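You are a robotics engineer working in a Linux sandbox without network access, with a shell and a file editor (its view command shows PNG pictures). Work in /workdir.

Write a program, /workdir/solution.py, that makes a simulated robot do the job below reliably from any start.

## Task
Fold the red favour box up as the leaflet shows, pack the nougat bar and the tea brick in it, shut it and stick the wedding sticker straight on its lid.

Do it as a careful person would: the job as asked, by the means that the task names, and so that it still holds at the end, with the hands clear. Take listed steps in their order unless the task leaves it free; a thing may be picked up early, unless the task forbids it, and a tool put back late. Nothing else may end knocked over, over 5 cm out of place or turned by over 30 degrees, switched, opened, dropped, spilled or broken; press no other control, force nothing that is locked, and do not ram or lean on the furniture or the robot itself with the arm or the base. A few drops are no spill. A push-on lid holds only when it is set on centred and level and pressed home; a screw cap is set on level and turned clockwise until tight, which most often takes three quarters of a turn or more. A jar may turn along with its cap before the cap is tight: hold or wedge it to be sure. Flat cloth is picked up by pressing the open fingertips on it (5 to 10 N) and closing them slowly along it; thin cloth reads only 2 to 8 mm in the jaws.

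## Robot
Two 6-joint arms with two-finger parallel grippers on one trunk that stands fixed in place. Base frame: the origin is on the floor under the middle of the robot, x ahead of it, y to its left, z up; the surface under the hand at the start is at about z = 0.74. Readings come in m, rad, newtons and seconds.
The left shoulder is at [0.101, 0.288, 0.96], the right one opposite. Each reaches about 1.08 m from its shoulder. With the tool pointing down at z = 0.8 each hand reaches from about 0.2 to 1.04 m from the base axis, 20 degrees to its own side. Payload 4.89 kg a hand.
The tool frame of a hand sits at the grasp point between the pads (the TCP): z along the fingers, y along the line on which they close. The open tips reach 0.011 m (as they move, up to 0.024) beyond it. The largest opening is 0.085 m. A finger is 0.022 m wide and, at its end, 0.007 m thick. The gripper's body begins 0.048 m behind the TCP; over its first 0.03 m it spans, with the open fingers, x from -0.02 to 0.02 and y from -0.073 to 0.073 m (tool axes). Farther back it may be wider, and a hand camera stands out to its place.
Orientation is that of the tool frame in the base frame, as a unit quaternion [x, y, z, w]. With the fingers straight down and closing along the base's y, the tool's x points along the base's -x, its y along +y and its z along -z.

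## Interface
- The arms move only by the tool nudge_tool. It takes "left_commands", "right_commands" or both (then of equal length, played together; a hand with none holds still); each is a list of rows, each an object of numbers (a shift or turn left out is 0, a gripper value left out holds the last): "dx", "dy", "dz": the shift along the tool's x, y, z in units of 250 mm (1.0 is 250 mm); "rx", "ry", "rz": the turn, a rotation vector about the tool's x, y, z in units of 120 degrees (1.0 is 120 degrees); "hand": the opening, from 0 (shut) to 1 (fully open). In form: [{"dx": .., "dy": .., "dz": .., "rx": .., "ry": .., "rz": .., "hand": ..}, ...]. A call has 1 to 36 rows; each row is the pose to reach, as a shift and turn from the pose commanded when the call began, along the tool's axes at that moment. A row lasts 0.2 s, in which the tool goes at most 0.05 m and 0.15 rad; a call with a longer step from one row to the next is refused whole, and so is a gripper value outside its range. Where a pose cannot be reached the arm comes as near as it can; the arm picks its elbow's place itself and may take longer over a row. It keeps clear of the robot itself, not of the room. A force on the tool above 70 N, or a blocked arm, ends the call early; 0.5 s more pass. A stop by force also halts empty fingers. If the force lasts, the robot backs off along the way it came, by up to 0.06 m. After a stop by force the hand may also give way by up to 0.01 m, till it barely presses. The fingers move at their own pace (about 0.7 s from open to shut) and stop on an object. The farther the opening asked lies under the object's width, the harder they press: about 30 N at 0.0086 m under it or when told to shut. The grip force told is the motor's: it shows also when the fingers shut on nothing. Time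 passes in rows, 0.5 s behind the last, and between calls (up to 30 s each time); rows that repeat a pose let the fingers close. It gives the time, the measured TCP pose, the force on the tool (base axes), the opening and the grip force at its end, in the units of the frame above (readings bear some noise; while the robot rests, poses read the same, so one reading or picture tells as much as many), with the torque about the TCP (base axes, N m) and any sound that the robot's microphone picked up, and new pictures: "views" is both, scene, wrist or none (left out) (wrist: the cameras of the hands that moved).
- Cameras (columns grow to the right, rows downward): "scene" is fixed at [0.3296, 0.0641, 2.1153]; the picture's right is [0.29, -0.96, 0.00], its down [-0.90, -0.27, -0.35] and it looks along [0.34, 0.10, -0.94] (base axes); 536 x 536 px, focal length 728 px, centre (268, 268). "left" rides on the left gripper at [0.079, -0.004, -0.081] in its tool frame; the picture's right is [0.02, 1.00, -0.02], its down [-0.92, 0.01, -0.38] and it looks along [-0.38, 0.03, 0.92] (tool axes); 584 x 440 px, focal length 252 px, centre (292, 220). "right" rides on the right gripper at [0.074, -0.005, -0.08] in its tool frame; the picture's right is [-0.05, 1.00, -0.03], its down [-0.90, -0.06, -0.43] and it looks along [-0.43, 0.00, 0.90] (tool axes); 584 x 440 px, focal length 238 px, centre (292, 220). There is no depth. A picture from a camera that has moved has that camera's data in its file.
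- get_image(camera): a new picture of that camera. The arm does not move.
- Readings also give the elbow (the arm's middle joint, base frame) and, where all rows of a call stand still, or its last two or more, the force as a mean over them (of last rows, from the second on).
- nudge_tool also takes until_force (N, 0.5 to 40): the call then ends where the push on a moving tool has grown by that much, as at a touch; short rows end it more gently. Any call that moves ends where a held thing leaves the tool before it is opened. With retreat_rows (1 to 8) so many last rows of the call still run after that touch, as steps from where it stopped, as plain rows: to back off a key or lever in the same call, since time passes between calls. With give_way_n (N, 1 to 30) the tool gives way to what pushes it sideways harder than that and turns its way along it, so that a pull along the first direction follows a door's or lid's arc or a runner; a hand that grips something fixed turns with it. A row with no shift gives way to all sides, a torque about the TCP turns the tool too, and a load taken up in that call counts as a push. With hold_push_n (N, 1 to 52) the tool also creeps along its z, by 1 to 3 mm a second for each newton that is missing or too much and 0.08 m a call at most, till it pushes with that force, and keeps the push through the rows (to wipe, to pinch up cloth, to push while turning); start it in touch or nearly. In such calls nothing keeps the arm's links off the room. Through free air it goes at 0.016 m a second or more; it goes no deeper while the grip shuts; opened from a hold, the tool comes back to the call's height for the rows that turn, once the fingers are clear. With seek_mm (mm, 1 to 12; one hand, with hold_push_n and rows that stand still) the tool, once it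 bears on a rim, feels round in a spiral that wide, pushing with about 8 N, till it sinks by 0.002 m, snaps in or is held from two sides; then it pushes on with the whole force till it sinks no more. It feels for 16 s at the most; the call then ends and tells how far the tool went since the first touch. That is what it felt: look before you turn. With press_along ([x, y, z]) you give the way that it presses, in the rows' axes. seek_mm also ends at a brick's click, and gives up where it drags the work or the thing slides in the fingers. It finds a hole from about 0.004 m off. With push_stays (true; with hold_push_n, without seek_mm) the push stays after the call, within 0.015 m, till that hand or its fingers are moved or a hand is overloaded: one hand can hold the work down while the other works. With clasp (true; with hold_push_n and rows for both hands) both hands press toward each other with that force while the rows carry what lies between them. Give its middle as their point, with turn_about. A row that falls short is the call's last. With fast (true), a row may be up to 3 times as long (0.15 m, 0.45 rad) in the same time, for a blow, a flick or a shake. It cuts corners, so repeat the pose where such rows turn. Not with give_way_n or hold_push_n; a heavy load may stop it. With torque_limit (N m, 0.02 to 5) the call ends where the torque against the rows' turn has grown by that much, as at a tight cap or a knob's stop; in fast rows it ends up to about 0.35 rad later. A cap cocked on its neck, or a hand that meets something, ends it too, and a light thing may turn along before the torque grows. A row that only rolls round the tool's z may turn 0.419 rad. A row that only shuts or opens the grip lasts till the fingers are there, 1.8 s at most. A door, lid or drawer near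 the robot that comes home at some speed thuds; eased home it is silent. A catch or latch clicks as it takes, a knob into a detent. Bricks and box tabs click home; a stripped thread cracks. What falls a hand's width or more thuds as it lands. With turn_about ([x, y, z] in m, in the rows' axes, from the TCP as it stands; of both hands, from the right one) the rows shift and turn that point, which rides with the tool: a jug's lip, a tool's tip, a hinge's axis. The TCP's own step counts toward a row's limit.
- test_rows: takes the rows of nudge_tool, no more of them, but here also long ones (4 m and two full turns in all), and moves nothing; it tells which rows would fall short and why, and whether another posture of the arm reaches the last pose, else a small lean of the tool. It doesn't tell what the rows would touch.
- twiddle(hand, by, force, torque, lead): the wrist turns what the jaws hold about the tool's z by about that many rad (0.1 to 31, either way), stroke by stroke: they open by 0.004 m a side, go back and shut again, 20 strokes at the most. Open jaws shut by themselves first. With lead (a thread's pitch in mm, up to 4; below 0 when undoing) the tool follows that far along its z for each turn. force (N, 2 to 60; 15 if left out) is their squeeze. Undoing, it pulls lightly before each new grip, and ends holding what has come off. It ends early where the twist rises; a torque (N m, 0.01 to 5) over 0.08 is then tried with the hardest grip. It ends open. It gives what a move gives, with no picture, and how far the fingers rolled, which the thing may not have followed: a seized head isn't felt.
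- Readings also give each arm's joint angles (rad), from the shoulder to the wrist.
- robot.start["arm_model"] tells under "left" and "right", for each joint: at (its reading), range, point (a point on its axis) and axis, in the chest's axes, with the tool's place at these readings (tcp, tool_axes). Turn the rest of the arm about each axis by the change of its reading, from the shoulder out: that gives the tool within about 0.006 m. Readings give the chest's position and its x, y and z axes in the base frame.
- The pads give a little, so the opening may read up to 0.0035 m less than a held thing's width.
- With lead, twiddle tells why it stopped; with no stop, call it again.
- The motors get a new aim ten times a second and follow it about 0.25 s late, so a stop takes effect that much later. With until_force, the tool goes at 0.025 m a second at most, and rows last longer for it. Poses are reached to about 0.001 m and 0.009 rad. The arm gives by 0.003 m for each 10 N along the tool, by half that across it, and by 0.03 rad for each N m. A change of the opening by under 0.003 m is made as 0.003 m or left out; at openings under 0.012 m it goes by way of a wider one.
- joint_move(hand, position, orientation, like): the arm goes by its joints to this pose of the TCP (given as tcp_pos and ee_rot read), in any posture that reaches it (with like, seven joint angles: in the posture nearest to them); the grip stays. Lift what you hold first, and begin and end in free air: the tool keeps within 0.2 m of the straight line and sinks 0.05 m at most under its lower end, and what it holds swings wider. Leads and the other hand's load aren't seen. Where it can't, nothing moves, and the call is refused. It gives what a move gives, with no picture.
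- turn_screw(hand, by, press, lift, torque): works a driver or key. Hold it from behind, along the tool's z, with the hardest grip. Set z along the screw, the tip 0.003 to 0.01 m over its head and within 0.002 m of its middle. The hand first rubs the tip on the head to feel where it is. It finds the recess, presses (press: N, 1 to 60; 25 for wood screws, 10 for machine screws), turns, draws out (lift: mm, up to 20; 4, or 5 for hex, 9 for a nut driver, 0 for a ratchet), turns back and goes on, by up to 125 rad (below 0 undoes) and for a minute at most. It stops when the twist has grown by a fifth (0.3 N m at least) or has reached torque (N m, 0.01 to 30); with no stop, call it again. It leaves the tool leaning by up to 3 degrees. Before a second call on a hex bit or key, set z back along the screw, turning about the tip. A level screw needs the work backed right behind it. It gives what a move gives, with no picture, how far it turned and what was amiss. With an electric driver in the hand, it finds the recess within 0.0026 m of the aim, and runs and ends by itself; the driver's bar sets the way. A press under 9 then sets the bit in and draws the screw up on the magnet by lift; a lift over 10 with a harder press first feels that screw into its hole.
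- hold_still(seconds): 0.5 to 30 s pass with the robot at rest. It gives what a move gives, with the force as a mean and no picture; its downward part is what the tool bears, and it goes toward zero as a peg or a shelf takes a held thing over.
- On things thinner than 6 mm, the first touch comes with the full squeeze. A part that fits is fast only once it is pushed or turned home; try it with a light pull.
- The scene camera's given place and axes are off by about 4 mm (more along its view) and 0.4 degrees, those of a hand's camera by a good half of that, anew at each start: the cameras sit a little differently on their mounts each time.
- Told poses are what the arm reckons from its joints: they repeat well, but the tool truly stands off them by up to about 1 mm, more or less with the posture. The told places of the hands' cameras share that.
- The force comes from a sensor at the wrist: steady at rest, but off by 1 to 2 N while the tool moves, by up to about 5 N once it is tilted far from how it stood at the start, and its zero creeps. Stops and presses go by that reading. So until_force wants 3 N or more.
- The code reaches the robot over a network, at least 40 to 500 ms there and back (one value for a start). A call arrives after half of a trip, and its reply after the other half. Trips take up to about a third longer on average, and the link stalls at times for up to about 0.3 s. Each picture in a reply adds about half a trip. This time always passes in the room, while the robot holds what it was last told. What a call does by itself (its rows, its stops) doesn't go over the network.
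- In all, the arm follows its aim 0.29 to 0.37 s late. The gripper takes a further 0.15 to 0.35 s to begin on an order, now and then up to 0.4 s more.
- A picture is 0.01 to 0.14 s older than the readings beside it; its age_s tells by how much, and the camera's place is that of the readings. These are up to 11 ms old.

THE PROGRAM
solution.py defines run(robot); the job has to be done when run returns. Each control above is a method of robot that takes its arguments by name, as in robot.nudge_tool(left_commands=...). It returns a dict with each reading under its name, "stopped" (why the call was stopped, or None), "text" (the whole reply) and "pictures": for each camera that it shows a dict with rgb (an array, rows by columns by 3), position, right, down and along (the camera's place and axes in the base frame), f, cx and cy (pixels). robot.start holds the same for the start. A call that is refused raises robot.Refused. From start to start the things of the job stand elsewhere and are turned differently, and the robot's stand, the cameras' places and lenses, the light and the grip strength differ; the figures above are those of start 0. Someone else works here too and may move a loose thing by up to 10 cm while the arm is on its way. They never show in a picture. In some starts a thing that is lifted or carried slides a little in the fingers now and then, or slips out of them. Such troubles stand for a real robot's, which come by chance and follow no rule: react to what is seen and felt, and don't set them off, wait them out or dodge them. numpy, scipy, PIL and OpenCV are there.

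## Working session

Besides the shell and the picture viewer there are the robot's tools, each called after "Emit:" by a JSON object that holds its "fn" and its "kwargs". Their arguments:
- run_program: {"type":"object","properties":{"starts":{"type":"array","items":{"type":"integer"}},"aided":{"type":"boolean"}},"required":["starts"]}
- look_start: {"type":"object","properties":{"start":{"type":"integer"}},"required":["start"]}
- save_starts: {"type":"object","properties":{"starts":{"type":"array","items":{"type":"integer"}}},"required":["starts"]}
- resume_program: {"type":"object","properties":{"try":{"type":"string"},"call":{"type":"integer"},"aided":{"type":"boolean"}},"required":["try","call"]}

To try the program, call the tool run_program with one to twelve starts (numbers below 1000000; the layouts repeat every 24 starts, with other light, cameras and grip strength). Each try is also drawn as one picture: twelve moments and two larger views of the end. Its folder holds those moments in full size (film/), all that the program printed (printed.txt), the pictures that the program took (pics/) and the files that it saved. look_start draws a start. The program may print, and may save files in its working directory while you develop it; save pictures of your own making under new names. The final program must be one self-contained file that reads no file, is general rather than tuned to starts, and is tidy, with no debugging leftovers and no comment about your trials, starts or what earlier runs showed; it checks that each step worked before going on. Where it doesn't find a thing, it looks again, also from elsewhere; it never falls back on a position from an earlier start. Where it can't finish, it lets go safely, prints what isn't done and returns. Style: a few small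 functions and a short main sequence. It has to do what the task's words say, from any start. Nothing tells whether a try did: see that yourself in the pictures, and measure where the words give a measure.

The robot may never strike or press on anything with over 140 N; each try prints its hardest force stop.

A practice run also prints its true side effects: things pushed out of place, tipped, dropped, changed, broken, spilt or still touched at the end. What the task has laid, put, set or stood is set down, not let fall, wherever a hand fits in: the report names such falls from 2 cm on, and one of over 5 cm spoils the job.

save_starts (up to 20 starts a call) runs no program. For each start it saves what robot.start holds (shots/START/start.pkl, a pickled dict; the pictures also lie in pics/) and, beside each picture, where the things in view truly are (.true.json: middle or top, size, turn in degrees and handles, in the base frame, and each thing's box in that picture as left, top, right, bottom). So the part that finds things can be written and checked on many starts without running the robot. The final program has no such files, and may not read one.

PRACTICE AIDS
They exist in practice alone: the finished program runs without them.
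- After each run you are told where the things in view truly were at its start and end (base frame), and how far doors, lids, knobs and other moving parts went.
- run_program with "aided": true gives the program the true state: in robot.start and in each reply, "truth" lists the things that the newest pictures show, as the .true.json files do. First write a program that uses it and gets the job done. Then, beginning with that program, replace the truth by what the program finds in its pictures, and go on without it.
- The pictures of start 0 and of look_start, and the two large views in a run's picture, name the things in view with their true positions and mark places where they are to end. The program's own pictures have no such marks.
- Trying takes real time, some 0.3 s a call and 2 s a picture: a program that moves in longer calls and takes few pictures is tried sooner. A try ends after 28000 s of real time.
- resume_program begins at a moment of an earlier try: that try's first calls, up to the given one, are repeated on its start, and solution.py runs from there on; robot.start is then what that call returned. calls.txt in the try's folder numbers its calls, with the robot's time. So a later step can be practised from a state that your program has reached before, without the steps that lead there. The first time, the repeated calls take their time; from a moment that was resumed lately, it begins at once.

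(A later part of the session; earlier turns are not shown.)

```bash
cd /workdir; cat src/a_*.py src/b_*.py
```

```text
"""Folds the red favour box, packs the two bars, shuts the lid and puts the sticker on.

Lengths are in mm and angles in degrees. The box frame has its origin on the table under the
middle of the box's floor, x toward the lid, y to the left. A side is +1 (left) or -1 (right).
"""
import re

import cv2
import numpy as np
from scipy.spatial.transform import Rotation

X, Y, Z = np.eye(3)
LEFT, RIGHT = 1, -1
TOUCHED, LOST = 'as much as was asked', 'left the tool'
DOWN = np.diag([-1.0, 1.0, -1.0])


class Trouble(Exception):
    """A step did not work and cannot be put right."""


def check(worked, complaint):
    if not worked:
        raise Trouble(complaint)


def unit(v):
    return np.asarray(v, float) / np.linalg.norm(v)


def rot(axis, degrees):
    return Rotation.from_rotvec(unit(axis) * np.radians(degrees)).as_matrix()


def sin(degrees):
    return np.sin(np.radians(degrees))


def cos(degrees):
    return np.cos(np.radians(degrees))


def span(first, last, step):
    return np.linspace(first, last, int(np.ceil(abs(last - first) / step)) + 1)


def tool(spin=0, lean_x=0, lean_y=0):
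    """Fingers down and closing along y, spun about the vertical, the wrist leant toward +x and +y."""
    return rot(Y, lean_x) @ rot(X, -lean_y) @ rot(Z, spin) @ DOWN


def tip_reach(gap):
    """How far the fingertips stand beyond the TCP at this opening."""
    return np.sqrt(57.5 ** 2 - (gap / 2 - 5.5) ** 2) - 33


class Frame:
    def __init__(self, origin=(0, 0, 0), yaw=0.0):
        self.origin, self.yaw = np.array(origin, float), yaw

    @property
    def axes(self):
        return rot(Z, self.yaw)

    def world(self, point):
        return self.origin + np.asarray(point, float) @ self.axes.T

    def local(self, point):
        return (np.asarray(point, float) - self.origin) @ self.axes

    def near(self, other, distance, turn):
        return np.linalg.norm((other.origin - self.origin)[:2]) < distance and abs(other.yaw - self.yaw) < turn


WORLD = Frame()
STILL = (None,)


class Hand:
    """One arm. A waypoint is (point between the fingertips, tool axes, opening), in a frame."""

    def __init__(self, robot, side, readings):
        self.robot, self.side, self.readings = robot, side, readings
        self.name = 'left' if side == LEFT else 'right'
        self.gap, self.clicks = self.width, 0
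        self.shoulder = np.add(readings['chest position'], robot.start['arm_model'][self.name]['point'][0]) * 1000

    def read(self, key):
        return np.array(self.readings[f'{self.name}_{key}'], float)

    @property
    def pose(self):
        return self.read('tcp_pos') * 1000, Rotation.from_quat(self.read('ee_rot')).as_matrix()

    @property
    def width(self):
        return float(self.read('gripper_width')) * 1000

    def tip(self, frame):
        place, axes = self.pose
        return frame.local(place + axes[:, 2] * tip_reach(self.gap))

    def axes(self, frame):
        return frame.axes.T @ self.pose[1]

    def force(self, frame):
        return self.read('ft_force') @ frame.axes

    def parts(self):
        """The corners of blocks that hold the fingers, the hand's camera and its wrist, in the base frame."""
        def block(*slices):
            return tip + np.array([(x, y, -back) for back, xs, ys in slices for x in xs for y in ys]) @ axes.T

        tip, axes, half = self.tip(WORLD), self.axes(WORLD), self.width / 2
        for sign in (1, -1):
            slices = [(back, (-wide, wide), (sign * inner, sign * outer)) for back, wide, inner, outer in (
                (-3, 14, half - 3, half + 11), (36, 17, half - 3, half + 23), (52, 22, half - 6, half + 34), (85, 23, 0, 74))]
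            yield from (block(*pair) for pair in zip(slices, slices[1:]))
        yield block((66, (-23, 23), (-40, 40)), (105, (-40, 40), (-45, 45)), (330, (-60, 60), (-60, 60)))

    def slack(self, frame, tip, axes):
        """How much farther the arm could stretch with its shut fingertips in this pose."""
        along = frame.axes @ axes[:, 2]
        wrist = frame.world(tip) - 266 * along - self.shoulder
        distance = np.hypot(*wrist[:2])
        bearing = np.arctan2(wrist[1], wrist[0]) + self.side * np.arcsin(134 / distance)
        link = unit([-along[2], along[0] * np.cos(bearing) + along[1] * np.sin(bearing)])
        return 817 - np.linalg.norm([np.sqrt(distance ** 2 - 134 ** 2), wrist[2]] - 100 * link)

    def within_reach(self, frame, tip, axes):
        """These tool axes, with the wrist leant toward the shoulder as far as the reach needs."""
        about = np.cross(tip - frame.local(self.shoulder), Z)
        for lean in np.arange(0, 58, .5):
            if self.slack(frame, tip, rot(about, lean) @ axes) > 8:
                return rot(about, lean) @ axes
        raise Trouble(f'the {self.name} hand cannot reach')

    def nudge(self, rows, **options):
        reply = self.robot.nudge_tool(**{self.name + '_commands': rows}, **options)
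        self.readings.update(reply)
        self.clicks += ''.join(re.findall('heard:.*', reply['text'])).count('click')
        if 'out of reach' in reply['text']:
            raise Trouble(f'the {self.name} hand cannot reach')
        if reply['stopped'] and not any(words in reply['stopped'] for words in (TOUCHED, LOST)):
            raise Trouble(f"the {self.name} hand was {reply['stopped']}")
        return reply

    def plan(self, frame, waypoints, step, turn):
        """Cuts the way through the waypoints into TCP poses one row apart."""
        tip, axes, gap = self.tip(frame), self.axes(frame), self.gap
        poses = []
        for waypoint in waypoints:
            to_tip, to_axes, to_gap = (old if new is None else new for old, new in
                                       zip((tip, axes, gap), (*waypoint, None, None)))
            to_axes = self.within_reach(frame, to_tip, to_axes)
            shift, swing = np.subtract(to_tip, tip), Rotation.from_matrix(axes.T @ to_axes).as_rotvec()
            count = int(np.ceil(max(np.linalg.norm(shift) / step, np.degrees(np.linalg.norm(swing)) / turn, 1)))
            for part in np.arange(1, count + 1) / count:
                now = frame.axes @ axes @ Rotation.from_rotvec(swing * part).as_matrix()
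                opening = gap + (to_gap - gap) * part
                poses.append((frame.world(tip + shift * part) - now[:, 2] * tip_reach(opening), now, opening))
            tip, axes, gap = np.array(to_tip, float), to_axes, to_gap
        return poses

    def row(self, start, place, axes, gap):
        change = [*(place - start[0]) @ start[1] / 250,
                  *Rotation.from_matrix(start[1].T @ axes).as_rotvec(degrees=True) / 120]
        row = dict(zip(('dx', 'dy', 'dz', 'rx', 'ry', 'rz'), map(float, change)))
        if gap != self.gap:
            row['hand'], self.gap = float(np.clip(gap / 85, 0, 1)), gap
        return row

    def move(self, frame, *waypoints, step=40, turn=8, **options):
        """Goes through the waypoints; only a touch that was asked for ends the way early."""
        poses, start = self.plan(frame, waypoints, step, turn), self.pose
        while poses:
            batch = poses[:36]
            stopped = self.nudge([self.row(start, *pose) for pose in batch], **options)['stopped']
            if not stopped:
                poses, start = poses[36:], batch[-1]
            elif TOUCHED in stopped:
                return True
            else:
                poses, start = poses[int(re.search(r'row (\d+)', stopped)[1]) - 1:], self.pose
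                self.gap = self.width
        return False

    def shift(self, frame, by, **options):
        return self.move(frame, (self.tip(frame) + by,), **options)

    def grip(self, gap):
        self.gap = gap
        self.nudge([{'hand': gap / 85}])
        return self.width

    def touch(self, frame, by, force=3):
        """Moves by at most this much; tells whether something was met."""
        return self.shift(frame, by, step=2.5, until_force=force)

    def push(self, frame, along, force, *waypoints, **options):
        """Goes through the waypoints while it keeps up a push."""
        return self.move(frame, *waypoints, hold_push_n=force,
                         press_along=(unit(along) @ self.axes(frame)).tolist(), **options)

    def press(self, force, sideways=0 * Z):
        """Presses down, with just this share of the force to a side, until the hand is next moved."""
        self.push(WORLD, sideways - Z, force, *[STILL] * 5, push_stays=True)
        for _ in range(2):
            drag = self.force(WORLD) * [1, 1, 0] + force * sideways
            if np.linalg.norm(drag) > 3.5:
                self.push(WORLD, sideways - Z, force, (self.tip(WORLD) + .17 * drag,), STILL, STILL, push_stays=True)

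    def wait(self, seconds):
        self.readings.update(self.robot.hold_still(seconds=seconds))


FRONT, BACK = -1, 1
SIDES = ENDS = (1, -1)
CARD = 3.0


def round_about(corners):
    """Points along the sides of a polygon, in order."""
    return np.linspace(corners, np.roll(corners, -1, 0), 6, endpoint=False, axis=1).reshape(-1, 3)


class Box(Frame):
    """The carton: where it lies, its length, width and height, and how far each flap is folded."""

    def __init__(self, origin, yaw, size, folds=()):
        super().__init__(origin, yaw)
        self.L, self.W, self.H = size
        self.folds = dict(folds)

    def placed(self, origin, yaw):
        return Box(origin, yaw, (self.L, self.W, self.H), self.folds)

    def flaps(self):
        """Each flap as it lies flat: name, parent, a point of its crease, outward, along, outline."""
        L, W, H = self.L, self.W, self.H

        def both(*half):
            return [*half, *[(out, -along) for out, along in half[::-1]]]

        wall, lid, tuck, ear, wing = L / 2 - 3, L / 2 - 11, L / 2 - 15.7, .45 * W + 1.4, H - 5
        yield 'floor', None, -W / 2 * X, X, Y, both((0, L / 2), (W, L / 2))
        yield ('wall', FRONT), 'floor', -W / 2 * X, -X, Y, both((0, wall), (H, wall), (H, 11), (H - 8, 8), (H - 11, 2))
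        yield ('wall', BACK), 'floor', W / 2 * X, X, Y, both((0, wall), (H + 1, wall))
        yield 'lid', ('wall', BACK), (W / 2 + H + 1) * X, X, Y, both((0, lid), (W - 3, lid))
        yield 'tuck', 'lid', (1.5 * W + H - 2) * X, X, Y, both((0, tuck), (H - 27, tuck), (H - 13, tuck - 6), (H - 7, tuck - 20))
        for side in SIDES:
            out = side * Y
            for end in ENDS:
                yield (('ear', end, side), ('wall', end), end * W / 2 * X + (L / 2 - 3.5) * out, out, end * X,
                       [(0, 3.5), (ear, 3.5), (ear, H - 17), (25, H - 3), (0, H - 3)])
            yield ('outer', side), 'floor', L / 2 * out, out, X, both((0, W / 2 + 1), (H, W / 2 + 1))
            yield ('rim', side), ('outer', side), (L / 2 + H) * out, out, X, both((0, W / 2 - 3), (6.9, W / 2 - 3))
            yield ('inner', side), ('rim', side), (L / 2 + H + 6.9) * out, out, X, both((0, W / 2 - 3), (H - 1.9, W / 2 - 5.5))
            yield (('wing', side), 'lid', (W / 2 + H + 1) * X + lid * out, out, X,
                   np.array([(0, .01), (.26, .05), (.52, .165), (.75, .3), (.92, .43), (1, .57), (1, .72), (0, .88)]) * (wing, W - 3))

    def panels(self):
        """Each flap as it now stands: a point of its crease, its axes (outward, along, inner face), its outline."""
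        moves, panels = {None: (np.eye(3), CARD / 2 * Z)}, {}
        for name, parent, crease, outward, along, outline in self.flaps():
            turn, shift = moves[parent]
            place, turn = turn @ crease + shift, turn @ rot(np.cross(outward, Z), self.folds.get(name, 0))
            moves[name] = turn, place - turn @ crease
            panels[name] = place, np.array([outward, along, Z]) @ turn.T, np.array(outline, float)
        return panels

    def faces(self):
        """The card's red faces and its bare cut edges, each as (corners, outward normal, whether it is red)."""
        panels, faces = self.panels(), []
        places, lines = zip(*[(place, axes[1]) for place, axes, _ in panels.values()])
        for place, axes, outline in panels.values():
            ring, lift = place + outline @ axes[:2], axes[2] * CARD / 2
            faces += [(ring + lift, lift, True), (ring - lift, -lift, True)]
            on_crease = np.linalg.norm(np.cross(ring[:, None] - places, lines), axis=2) < 1
            after = np.roll(ring, -1, 0)
            normals = np.cross(after - ring, np.cross(ring, after).sum(0))
            for a, b, normal, crease in zip(ring, after, normals, (on_crease & np.roll(on_crease, -1, 0)).any(1)):
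                faces.append((np.array([a + lift, b + lift, b - lift, a - lift]), normal, crease))
        return faces


class Block(Frame):
    """A bar or the sticker: a block round its origin."""

    def __init__(self, origin, yaw, size):
        super().__init__(origin, yaw)
        self.size = np.array(size, float)

    def faces(self):
        square = np.array([(1, 1, 1), (-1, 1, 1), (-1, -1, 1), (1, -1, 1)]) / 2
        return [(sign * np.roll(square, k, 1) * self.size, sign * np.roll(Z, k), True) for k in range(3) for sign in (1, -1)]

    def outline(self):
        """Points all round its top, in the base frame."""
        return round_about(self.world(self.faces()[0][0]))
```

```bash
cd /workdir; cat src/d_*.py
```

```text
def bear_on(hand, frame, place, axes, gap, force):
    """Comes down on this place and keeps pressing on it."""
    hand.move(frame, (place + 30 * Z, axes, gap), (place + 15 * Z,))
    check(hand.touch(frame, -25 * Z, 4), 'the card is not under the hand')
    hand.press(force)


def let_go(hand, frame, height):
    hand.shift(frame, 20 * Z, step=10)
    hand.shift(frame, (height - hand.tip(frame)[2]) * Z)


def hold_side_flap(job, side, spin):
    box, hand = job.box, job.hand[side]
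    place, axes = np.array([0, side * (box.L / 2 + box.H + 28), CARD]), tool(spin, 0, side * 6)
    hand.move(box, (place + [-10, 0, 107], axes, 55))
    bear_on(hand, box, place, axes, 55, 45)


def hold_floor(job, side):
    box, hand = job.box, job.hand[side]
    place, axes = np.array([35 - box.W / 2, side * (box.L / 2 - 72), CARD]), tool(0, -8, side * 8)
    hand.move(box, ((-40, side * 120, 100), axes, 0), ((-32, place[1], 100),))
    bear_on(hand, box, place, axes, 0, 45)


def grip_side(job, side):
    box, hand = job.box, job.hand[side]
    place = np.array([32 - box.W / 2, side * (box.L / 2 - 3.5), box.H - 18])
    hand.move(box, (place + 50 * Z, tool(0, -25), 34))
    hand.move(box, (place,), (None, None, 0), *[STILL] * 5, step=12)
    check(6 < hand.width < 13, 'the side wall is not between the fingers')


def hold_rim(job, side, force=40):
    """Bears on the outer edge of a side wall, clear of the lid and of what goes into the box."""
    box, hand = job.box, job.hand[side]
    place = np.array([-14, side * (box.L / 2 + 5), box.H])
    hand.move(box, (place + [0, side * 30, 60], tool(-90 * side, 0, side * 25), 44), (place + 12 * Z,))
    check(hand.touch(box, -20 * Z), 'the rim is not under the hand')
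    hand.press(force, box.axes @ [0, -side * .2, 0])


def stand_by(job, side, x=-20):
    """The open hand waits over its end of the box, from where its camera sees the walls."""
    job.hand[side].move(job.box, ((x, side * (job.box.L / 2 + 45), 125), tool(0, -10, side * 10), 85))


def is_folded(job, side, flap, expected, enough):
    """Whether the flap stands at a wide enough angle; if it seems not to, the hand looks from another place."""
    for x in (-20, -70):
        stand_by(job, side, x)
        if job.angle(flap, expected, -50) > enough:
            return True
    return False


def leave_box(job, side):
    box, hand = job.box, job.hand[side]
    if 2 < hand.width < 14:
        hand.grip(26)
    let_go(hand, box, box.H + 40)
    hand.move(box, ((-30, side * (box.L / 2 + 65), 120),))
    stand_by(job, side)


def change_hands(job, side):
    leave_box(job, -side)
    job.look()
    grip_side(job, side)


def nearer_hand(job):
    return max(SIDES, key=lambda side: job.hand[side].slack(job.box, 130 * X, tool()) + 20 * side)


def pinch(hand, box, *way):
    hand.move(box, *way, (None, None, 0), *[STILL] * 6, step=10)
    check(.8 < hand.width < 6, 'the card is not between the fingers')


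def front_wall_inset(job):
    """How far the middle part of the front wall's edge lies within the table."""
    box = job.box
    return job.edge.local(box.world([(-box.W / 2 - box.H, y, 0) for y in (-35, 35)]))[:, 0].max()


def draw_to_edge(job, side):
    """Drags the blank until its front wall overhangs the table, and keeps it down."""
    box, hand = job.box, job.hand[side]
    place = np.array([box.W / 2 - 37, side * 25, CARD])
    for _ in range(4):
        bear_on(hand, box, place, tool(-90 * side, 0, side * 35), 50, 12)
        hand.push(job.edge, -Z, 12, (hand.tip(job.edge) - max(front_wall_inset(job) + 20, 0) * X,), step=5, push_stays=True)
        hand.press(40)
        job.look()
        if np.linalg.norm(hand.tip(box) - place) < 12 and front_wall_inset(job) < -12:
            return
        let_go(hand, box, 50)
    raise Trouble('the blank does not slide')


def take_front_wall(job, side):
    """Lifts the front wall from below, where it overhangs the table, and takes hold of it."""
    box, hand = job.box, job.hand[side]
    crease = np.array([-box.W / 2, side * 26, 0])

    def under_edge(angle, off=0):
        axes = tool(0, np.interp(angle, [20, 55], [-22, 0]))
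        return crease + box.H * (Z * sin(angle) - X * cos(angle)) + axes @ [11 + off, 0, 12], axes, 0

    draw_to_edge(job, -side)
    for _ in range(5):
        hand.move(box, (crease + [-box.H - 25, side * 40, 90], tool(0, -22), 0), (under_edge(0, 12)[0] + 34 * Z,))
        if hand.move(box, under_edge(0, 12), step=5, until_force=8):
            hand.shift(box, [-60, 0, 60])
            job.edge.origin = job.edge.world(-15 * X)
            let_go(job.hand[-side], box, 30)
            draw_to_edge(job, -side)
            continue
        hand.move(box, *map(under_edge, span(0, 85, 5)), *[STILL] * 10, step=6)
        hand.move(box, (crease + [-box.H - 15, 0, box.H],), (crease + [-38, 0, box.H + 15], tool(-90 * side, 0, side * 15), 60))
        if job.angle(('wall', FRONT), 45, 0) > 25:
            return pinch(hand, box, (crease + [-35, 0, 22],), (crease + [-20, 0, 24],), (crease + (box.H - 22) * Z,))
    raise Trouble('the front wall does not come up')


def reach_lacking(job, spot, first):
    """By how much the farthest moves of the folding would fall short with the blank at this spot."""
    L, W, H = job.box.L, job.box.W, job.box.H
    poses = [(-first, (W / 2 + H + 38, -first * 70, 80), tool(0, 0, -first * 35)),
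             (first, (W / 2 + .8 * (H + W) + 20, first * (L / 2 + 15), 125), tool(0, -15, first * 42)),
             (first, (.85 * W, first * 26, W + H - 25), tool(0, 0, first * 15)), (LEFT, (-20, 0, 90), tool(0, 10))]
    poses += [(side, (W / 2 + 32, side * (L / 2 + 65), 70), tool(0, 0, side * 52)) for side in SIDES]
    return sum(2 * max(15 - job.hand[side].slack(spot, tip, axes), 0) for side, tip, axes in poses)


def crowding(spot, things, areas):
    """How far the things come into these areas (near x, far x, half width) about the spot."""
    x, y, _ = spot.local([thing.outline() for thing in things]).T
    depths = [np.minimum(np.minimum(x - near, far - x), wide - abs(y)) for near, far, wide in areas]
    return np.maximum(np.max(depths, axis=(0, 1)), 0).sum()


def best_spot(job):
    """Where the blank lies well on the table, in reach of both hands and clear of the other things."""
    box, edge, (L, W, H) = job.box, job.edge, (job.box.L, job.box.W, job.box.H)
    sticker, bars = job.sticker(), job.loose_bars(2)
    feeder = Block(sticker.world(40 * X), sticker.yaw, np.add(FEEDER, 10 * X))
    blank = [(-W / 2, W / 2, L / 2 + 2 * H + 8), (-W / 2 - 20, 1.5 * W + H - 20, L / 2 + 47), (0, 1.5 * W + 2 * H - 9, L / 2 - 16)]
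    fingers = [(-25, 25, L / 2 + H + 105), (0, W / 2 + 60, L / 2 + 80)] + [(a - 10, b + 10, c + 10) for a, b, c in blank]
    hands = [(-70, 70, L / 2 + 2 * H + 80), (0, W / 2 + 110, L / 2 + 190), (0, W / 2 + H + 80, 200), (0, 2 * (W + H) - 40, L / 2 + 30)]
    corners = [(-W / 2 + back, side * y, 0) for side in SIDES for back, y in ((0, L / 2), (30, L / 2 + 2 * H))]
    depth, across, _ = edge.local(box.origin)
    start = edge.world([min(depth, depth - front_wall_inset(job) - 20), across, 0])

    def cost(spot):
        halfway = Frame((spot.origin + start) / 2, (spot.yaw + box.yaw) / 2)
        return (3 * max(32 - edge.local(spot.world(corners))[:, 0].min(), 0) + 4 * crowding(spot, [feeder], hands)
                + 3 * crowding(spot, bars, fingers) + crowding(halfway, [feeder, *bars], blank)
                + .03 * np.linalg.norm(spot.origin - start) + .05 * abs(spot.yaw - box.yaw))

    spots = [Frame(edge.world([x, across + y, 0]), edge.yaw + turn) for x in span(depth + 10, W / 2 + 28, 12)
             for y in span(-240, 240, 15) for turn in span(-24, 24, 3)]
    best = (np.inf,)
    for least, spot in sorted(zip(map(cost, spots), spots), key=lambda entry: entry[0]):
        if least >= best[0]:
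            break
        for first in SIDES:
            best = min(best, (least + reach_lacking(job, spot, first), spot, first), key=lambda entry: entry[0])
    return best[1:]


def slide_blank(job, side, spot):
    """Draws the blank to the spot by its front wall."""
    box, hand, other = job.box, job.hand[side], job.hand[-side]
    let_go(other, box, 30)
    other.move(box, ((40, -side * 70, 70), None, 0))
    other.move(spot, ((0, -side * 240, 130), tool(0, -10, -side * 20)))
    tip, axes = hand.tip(box), hand.axes(box)
    hand.shift(box, 3 * Z)
    hand.move(spot, (tip + 3 * Z, axes), (tip,), step=10, turn=2.5)
    box.origin, box.yaw = spot.origin, spot.yaw
    box.folds['wall', FRONT] = 90
    job.look(('wall', FRONT))


def break_back_crease(job, side):
    """Swings the floor up by the front wall while the lid is held down, and lays it back."""
    box, hand, other = job.box, job.hand[side], job.hand[-side]
    centre, x = hand.tip(box) + box.W * X, box.W / 2 + box.H + 38

    def swing(first, last):
        hand.move(box, *[(centre + box.W * (Z * sin(angle) - X * cos(angle)),) for angle in span(first, last, 5)])

    other.move(box, ((x - 50, -side * 90, 110), tool(0, -10, -side * 30), 0), ((x, -side * 60, 80), tool(-90 * side, -5, -side * 35)))
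    bear_on(other, box, np.array([x, -side * 60, CARD]), tool(-90 * side, 0, -side * 35), 0, 30)
    swing(0, 110)
    hand.wait(5)
    swing(110, 65)
    let_go(other, box, 40)
    other.move(box, ((x, -side * 110, 95),), ((x - 40, -side * 190, 130),))
    swing(65, 0)


def wall_point(box, end, angle, y, radius=None):
    """Where the shut fingertips are when they bear on the outside of a long wall."""
    radius = radius or box.H - 11
    return np.array([end * (box.W / 2 + 11 + radius * cos(angle) + 1.5 * sin(angle)), y,
                     CARD + radius * sin(angle) - 1.5 * cos(angle)])


def overfold_wall(job, hand, end, way, outlook):
    """Presses a long wall far past upright, and farther if it springs back too much."""
    box, angle = job.box, 149
    for _ in range(3):
        arc = [(wall_point(box, end, a, hand.side * 35),) for a in span(133, angle, 3)]
        hand.move(box, *way, *arc, step=12)
        for _ in range(5):
            miss = hand.tip(box)[2] - arc[-1][0][2] if hand.force(box)[2] < 45 else 0
            hand.move(box, (hand.tip(box) - .9 * miss * Z,), *[STILL] * 4)
        hand.move(box, *way[::-1], *outlook, step=15)
        rest = job.angle(('wall', end), 85, 50)
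        if rest > 80 or angle == 162:
            break
        angle = min(angle + 85 - rest, 162)
        hand.move(box, *outlook[::-1])
    check(75 < rest < 100, 'a long wall does not stay upright')


def raise_back_wall(job, side):
    box, hand = job.box, job.hand[side]
    edge, radius = side * (box.L / 2 - 16), box.H + box.W + 5

    def under_lid(angle, short=0):
        lean = np.interp(angle, [40, 90], [-15, 0])
        axes = tool(0, lean, side * np.interp(angle, [50, 90], [42, 55]))
        place = box.W / 2 * X + radius * (X * cos(angle) + Z * sin(angle)) + rot(Y, lean) @ [11, edge, -15]
        return place + axes[:, 2] * (25 - short), axes, 0

    check(job.angle(('wall', BACK), 55, 20) > 38, 'the back wall does not come up')
    hand.move(box, under_lid(35, 70), *map(under_lid, span(35, 108, 5)), (wall_point(box, BACK, 108, edge, 140),))
    way = [(wall_point(box, BACK, angle, edge), tool(0, 0, side * 55)) for angle in (65, 108, 120, 133)]
    overfold_wall(job, hand, BACK, [*way[1:], (wall_point(box, BACK, 133, side * 35), tool(0, 0, side * 25))], way[:1])
    behind = box.W / 2 + 55
    hand.move(box, ((behind, edge, 70),), ((behind, edge + side * 30, 90),), ((behind - 5, side * 180, 110),), step=15)


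def raise_front_wall(job, side):
    box, hand = job.box, job.hand[side]
    before = -box.W / 2 - 75
    way = [(wall_point(box, FRONT, angle, side * 35),) for angle in span(50, 133, 12)]
    hand.move(box, ((-40, side * 190, 100), tool(0, -10, side * 15)), ((before, side * 35, 90),),
              ((before, side * 35, 15), tool(0, 0, side * 10)), way[0])
    overfold_wall(job, hand, FRONT, way, [(way[0][0] + 55 * Z,), ((-25, side * 70, 115), tool(0, -10, side * 10))])


def fold_long_walls(job, side, spot):
    """One hand folds, the other keeps the blank down; that one is left on its side flap."""
    box, hand = job.box, job.hand[side]
    take_front_wall(job, side)
    slide_blank(job, side, spot)
    break_back_crease(job, side)
    job.hand[-side].move(box, ((0, -side * (box.L / 2 + box.H + 28), 110), tool(0, 0, -side * 10)))
    hold_side_flap(job, -side, 90 * side)
    hand.grip(70)
    box.folds['wall', FRONT] = 50
    hand.move(box, (hand.tip(box) + [-20, 0, 50],), ((0, side * 190, 150), tool(0, -10, side * 45), 0))
    raise_back_wall(job, side)
    raise_front_wall(job, side)


def turn_front_ear(job, side):
    """Takes the ear between the fingers and turns it in about its crease."""
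    box, hand = job.box, job.hand[side]

    def at(angle, gap=4.5, lift=0):
        turn = rot(Y, box.folds['wall', FRONT] - 91) @ rot(Z, -side * angle)
        crease = np.array([-box.W / 2, side * (box.L / 2 - 3.5), lift])
        return crease + turn @ [0, side * (.45 * box.W - 13), box.H - 27], turn @ tool(90 * side), gap

    now = box.folds['ear', FRONT, side]
    hand.move(box, at(now, 44, 55), at(now, 44), at(now), *[STILL] * 4, *map(at, span(now, 140, 8)), *[STILL] * 15)
    hand.move(box, *map(at, span(140, 82, 8)), at(82, 16), STILL, STILL, at(82, 16, 60))


def sweep_back_ear(job, side):
    """The shut fingers pass under the lid's wing, come behind the ear and sweep it round."""
    box, hand = job.box, job.hand[side]
    behind = 24 + box.H * cos(min(box.folds['wall', BACK], 90)) / 2 - .45 * box.W * sin(min(box.folds['ear', BACK, side], -10))
    way = [((box.W / 2 + x, side * (box.L / 2 - 3.5 + y), z), tool(0, lean_x, side * lean_y), 0)
           for x, y, z, lean_x, lean_y in [
               (-30, 72, 75, 0, 48), (behind, 62, 42, 0, 48), (behind, 26, 15, 0, 50), (0, 28, 15, -3, 50),
               (-20, 26, 16, -10, 49), (-34, 16, 20, -16, 42), (-38, 4, 22, -20, 30), (-38, -12, 20, -20, 25),
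               (-34, -23, 15, -21, 20), (-28, -30, 11, -23, 15)]]
    hand.move(box, ((-50, side * (box.L / 2 + 40), 110), tool(0, -5, side * 25), 0), *way[:3])
    hand.move(box, *way[3:], *[STILL] * 20, step=6)
    hand.move(box, *way[-2:4:-1], ((0, side * (box.L / 2 + 40), 50),), step=15)


def fold_ears(job, side):
    stand_by(job, side)
    job.box.folds.update({('ear', end, side): -12 for end in ENDS})
    for end, fold in ((FRONT, turn_front_ear), (BACK, sweep_back_ear)):
        job.angle(('ear', end, side), -12, -50)
        for _ in range(3):
            fold(job, side)
            if is_folded(job, side, ('ear', end, side), 85, 60):
                break
        check(job.box.folds['ear', end, side] > 45, 'an ear does not stay folded in')


def lift_flap(box, hand, crease, outward, length, axes, force):
    """The shut fingers bear on the flap's cut edge and carry it up round its crease."""
    def ray(angle):
        return outward * cos(angle) + Z * sin(angle)

    edge = crease + outward * (length + 11)
    hand.move(box, (edge - 20 * outward + 45 * Z, axes, 0), (edge - 20 * outward + 12 * Z,))
    hand.touch(box, -11 * Z)
    level = np.clip(hand.tip(box)[2] - 2.3, 0, 2) * Z
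    hand.move(box, (edge - 20 * outward + 7 * Z,), (edge + 6 * outward + 7 * Z,), (edge + 6 * outward + level,), step=7)
    hand.move(box, (edge + 5 * outward + level,))
    hand.touch(box, -18 * outward, 3.5)
    hand.touch(box, -5 * Z, 6)
    hand.push(box, -ray(10), force, *[STILL] * 8, push_stays=True)
    centre = hand.tip(box) - length * outward
    for first, last, step in ((0, 12, 1.5), (12, 32, 3), (32, 54, 4), (54, 74, 4)):
        arc = [(centre + length * ray(angle),) for angle in span(first, last, step)[1:]]
        hand.push(box, -ray((first + last) / 2), force, *arc, push_stays=True)
        if np.linalg.norm(hand.tip(box) - centre) < length - 22:
            break
    hand.wait(2)
    hand.shift(box, 20 * Z + 3 * outward)


def raise_outer_wall(job, side):
    """Lifts the end of the side flap, takes hold of it and pulls the outer wall upright."""
    box, hand, out = job.box, job.hand[side], side * Y
    crease = out * (box.L / 2 + box.H + 3.4)
    for force in (15, 18, 21, 21):
        hand.move(box, (crease + 40 * out + 110 * Z, tool(-90 * side), 0))
        lift_flap(box, hand, crease, out, box.H + 1, tool(-90 * side), force)
        hand.move(box, (crease + 44 * out + (box.H + 15) * Z, tool(), 70))
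        if job.angle(('inner', side), 35, 0) > 20:
            break
    else:
        raise Trouble('a side flap does not come up')
    pinch(hand, box, (crease + 44 * out + 16 * Z, tool(0, 0, side * 20)), (crease + 26 * out + 20 * Z,),
          (crease + 3 * out + (box.H - 20) * Z, tool(0, -6)))
    centre = hand.tip(box) - box.H * out
    hand.move(box, *[(centre + box.H * (out * cos(angle) + Z * sin(angle)),) for angle in span(0, 86, 5)], *[STILL] * 15)
    hand.grip(50)
    hand.shift(box, 40 * Z + 20 * out)
    box.folds.update({('outer', side): 48, ('rim', side): 2, ('inner', side): 34})


def crease_rim(job, side):
    """Tips the inner wall over into the box and presses the rim between the two walls flat."""
    box, hand = job.box, job.hand[side]

    def at(out, up):
        return (-6, side * (box.L / 2 + out + 11), box.H + up), tool(-90 * side, -12), 0

    hand.move(box, at(95, 70), at(95, 10))
    hand.move(box, at(50, 0), at(20, 16), at(-4, 22), at(-14, 14), step=10)
    hand.push(box, -Z, 35, *[STILL] * 5, push_stays=True)
    hand.push(box, -Z, 35, (hand.tip(box) - side * 7 * Y,), *[STILL] * 20, step=1.5, push_stays=True)
    job.rep('pressed', 's' + hand.name[0], [side])
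    hand.move(box, at(-15, 10), at(0, 20), at(60, 20), step=10)


def roll_inner_wall(job, side):
    """Straddles both walls of the side and brings them upright over the ears."""
    box, hand, high = job.box, job.hand[side], job.box.H - 14

    def at(angle, radius, lean, gap, short=0):
        axes = tool(0, -7, side * lean)
        outside = np.array([3, side * (box.L / 2 + radius * cos(angle) + 2), 1.5 + radius * sin(angle)])
        return outside - side * axes[:, 1] * max(gap, 11) / 2 - short * axes[:, 2], axes, gap

    hand.move(box, at(42, high, 45, 55, 50), STILL)
    hand.move(box, at(45, high, 45, 55), at(60, high, 45, 55), at(75, high, 38, 54), at(89, high, 25, 52),
              at(90, high - 3, 0, 52), at(90, high - 16, 0, 48), at(90, 22, 0, 36), STILL, step=5, turn=4)


def press_tabs_home(job, side):
    """The fingers shut the two walls on the ears; the palm presses the rim down while they open again."""
    box, hand = job.box, job.hand[side]

    def at(gap, up=0):
        return (box.W / 2 - 26, side * (box.L / 2 + 2 - max(gap, 11) / 2), box.H - 38 + up), tool(0, -40), gap

    hand.clicks = 0
    for wide in (30, 24, 24, 24, 24):
        hand.move(box, at(wide), STILL, step=3, turn=4)
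        hand.move(box, at(14, 1), at(11, 2), at(0, 5), *[STILL] * 5, step=.5)
        hand.shift(box, .15 * hand.force(box)[1] * Y)
        job.rep('shut %.1f/%.0f' % (hand.width, hand.read('grasp_force')), 's' + hand.name[0], [side])
        hand.push(box, -Z, 50, *[STILL] * 15, (None, None, 24), *[STILL] * 20, push_stays=True)
        hand.shift(box, 30 * Z)
        if hand.clicks >= 2:
            break
    hand.move(box, ((-5, hand.tip(box)[1], box.H + 25),), step=15)
    check(hand.clicks, 'the tabs of a side wall do not click home')


def fold_side(job, side):
    box = job.box
    leave_box(job, side)
    hold_floor(job, -side)
    job.look()
    raise_outer_wall(job, side)
    let_go(job.hand[-side], box, 110)
    if ('outer', -side) in box.folds:
        grip_side(job, -side)
    else:
        hold_side_flap(job, -side, 90 * side)
    job.look(('outer', side), ('inner', side))
    crease_rim(job, side)
    roll_inner_wall(job, side)
    press_tabs_home(job, side)
    stand_by(job, side)
    box.folds.update({(flap, side): 90 for flap in ('outer', 'rim', 'inner')})
    box.folds.update({flap: 90 for end in ENDS for flap in (('wall', end), ('ear', end, side))})
    check(job.angle(('outer', side), 90, 50, 90) > 84, 'a side wall does not hold')


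def sweep_wing(job, side, depth):
    """The shut fingers come behind the wing and sweep it round till it nearly lies on the lid."""
    box, hand = job.box, job.hand[side]
    way = [((box.W / 2 + x, side * (box.L / 2 - 10.4 + y), box.H + 2.5 + z), tool(0, lean_x, side * lean_y), 0)
           for x, y, z, lean_x, lean_y in [
               (-58, 85, 52, 0, 50), (30, 80, 50, 0, 50), (30, 32, 32, 0, 50), (0, 32, 32, -3, 50),
               (-24, 28, 32, -10, 48), (-38, 14, 34, -16, 44), (-40, 0, 36, -20, 40), (-38, -14, 36, -24, 35),
               (-30, -28, 36, -28, 25), (depth - 19, -36, 36, -30, 15)]]
    hand.move(box, *way[:3])
    hand.move(box, *way[3:], *[STILL] * 20, step=6)
    job.rep('held', 'slr', [side])
    hand.move(box, *way[-2:4:-1], ((0, side * (box.L / 2 + 40), box.H + 50),), step=15)


def fold_wing(job, side):
    for depth in (-6, -6, -1):
        sweep_wing(job, side, depth)
        if is_folded(job, side, ('wing', side), 90, 78):
            return
    raise Trouble('a wing of the lid does not stay folded')


def lid_point(box, lid, tuck, radius, off=0):
    """A point on the tuck flap, or off its outer face, at these angles of the lid and the flap."""
    def ray(angle):
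        return Z * cos(angle) - X * sin(angle)

    return [box.W / 2, 0, box.H + 2.5] + (box.W - 3) * ray(lid) + radius * ray(lid + tuck) + off * ray(lid + tuck - 90)


def fold_tuck_flap(job, side):
    """Holds the tuck flap and bends it forward while the lid leans back, out of the way of the packing."""
    box, hand = job.box, job.hand[side]

    def at(part, gap=0, off=0):
        lid, tuck = -68 * part, 112 * part
        return lid_point(box, lid, tuck, box.H - 32 + off) + side * 20 * Y, tool(-90 * side, -lid - tuck, side * 20), gap

    hand.move(box, ((-20, side * 120, 280), at(0)[1], 70), at(0, 70, 45))
    pinch(hand, box, at(0, 70))
    hand.move(box, *map(at, span(0, 1, .05)), *[STILL] * 15)
    hand.move(box, *map(at, span(1, .58, .07)), at(.58, 30), STILL, STILL, at(.58, 30, 50))
    box.folds.update({'lid': -35, 'tuck': 62})
    hand.move(box, ((-30, side * 150, 230), tool(0, -15, side * 10)))
    stand_by(job, side)
    job.look('lid', 'tuck')
    check(box.folds['tuck'] > 45, 'the tuck flap does not stay folded')


def fold_box(job):
    box, hands = job.box, job.hand
    spot, first = best_spot(job)
    fold_long_walls(job, first, spot)
    fold_ears(job, first)
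    hold_side_flap(job, first, -90 * first)
    let_go(hands[-first], box, 110)
    fold_ears(job, -first)
    fold_side(job, first)
    fold_side(job, -first)
    fold_wing(job, -first)
    change_hands(job, -first)
    fold_wing(job, first)
    side = nearer_hand(job)
    if side != first:
        change_hands(job, first)
    fold_tuck_flap(job, side)
    leave_box(job, -side)


def tuck_lid_in(job, side):
    """Straddles the lid and its tuck flap, guides the flap in behind the front wall and presses the lid down."""
    box, hand = job.box, job.hand[side]

    def at(lid, tuck):
        radius = min(box.H - 24, (box.W - 3) * cos(lid) - 7)
        lean = np.interp(lid, [-30, 0, 20, 54, 64, 75], [15, 0, 0, 20, 20, 12])
        front, across, normal = lid_point(box, lid, tuck, radius, 2.5), rot(Y, -lean) @ X, rot(Y, -lid) @ X
        gap = (lid_point(box, lid, 0, 0, 1.5) - front) @ normal / (across @ normal) if lid > 0 else radius + 2
        return front + across * gap / 2 + side * 25 * Y, tool(-90 * side, -lean), gap

    place, axes, gap = at(box.folds['lid'] - 4, box.folds['tuck'] - 17)
    hand.move(box, ((-30, side * 120, 260), axes, gap), (place + [-20, 0, 55],), (place + 30 * Z,), (place,))
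    way = [(-20, 75), (0, 88), (20, 102), (32, 110), (44, 118)]
    hand.move(box, *[at(lid, tuck) for lid, tuck in way if lid > box.folds['lid'] - 4], at(50, 120), step=8)
    job.rep('above', 's' + hand.name[0], [side])
    if not hand.move(box, at(57, 120), at(63, 117), at(69, 111), at(75, 104), step=4, until_force=15):
        job.rep('in', 's' + hand.name[0], [side])
        hand.move(box, ((18 - box.W / 2, side * 25, box.H + 12), tool(-90 * side, 0, side * 5), 50), step=4, until_force=30)
        hand.touch(box, -14 * Z, 10)
        hand.push(box, -Z, 15, *[STILL] * 25)
        job.rep('closed', 's' + hand.name[0], [side])
    went_down = hand.tip(box)[2] < box.H + 5
    hand.shift(box, 85 * Z, step=10)
    return went_down


def shut_lid(job):
    box, side = job.box, nearer_hand(job)
    for _ in range(3):
        job.look('lid', 'tuck')
        hold_rim(job, -side)
        went_down = tuck_lid_in(job, side)
        stand_by(job, side)
        leave_box(job, -side)
        box.folds['tuck'] = 80
        if job.angle('lid', 90, 35, 90) > 75:
            check(went_down, 'the lid does not go all the way down')
            return box.folds.update(lid=90, tuck=90)
    raise Trouble('the lid does not stay shut')
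```

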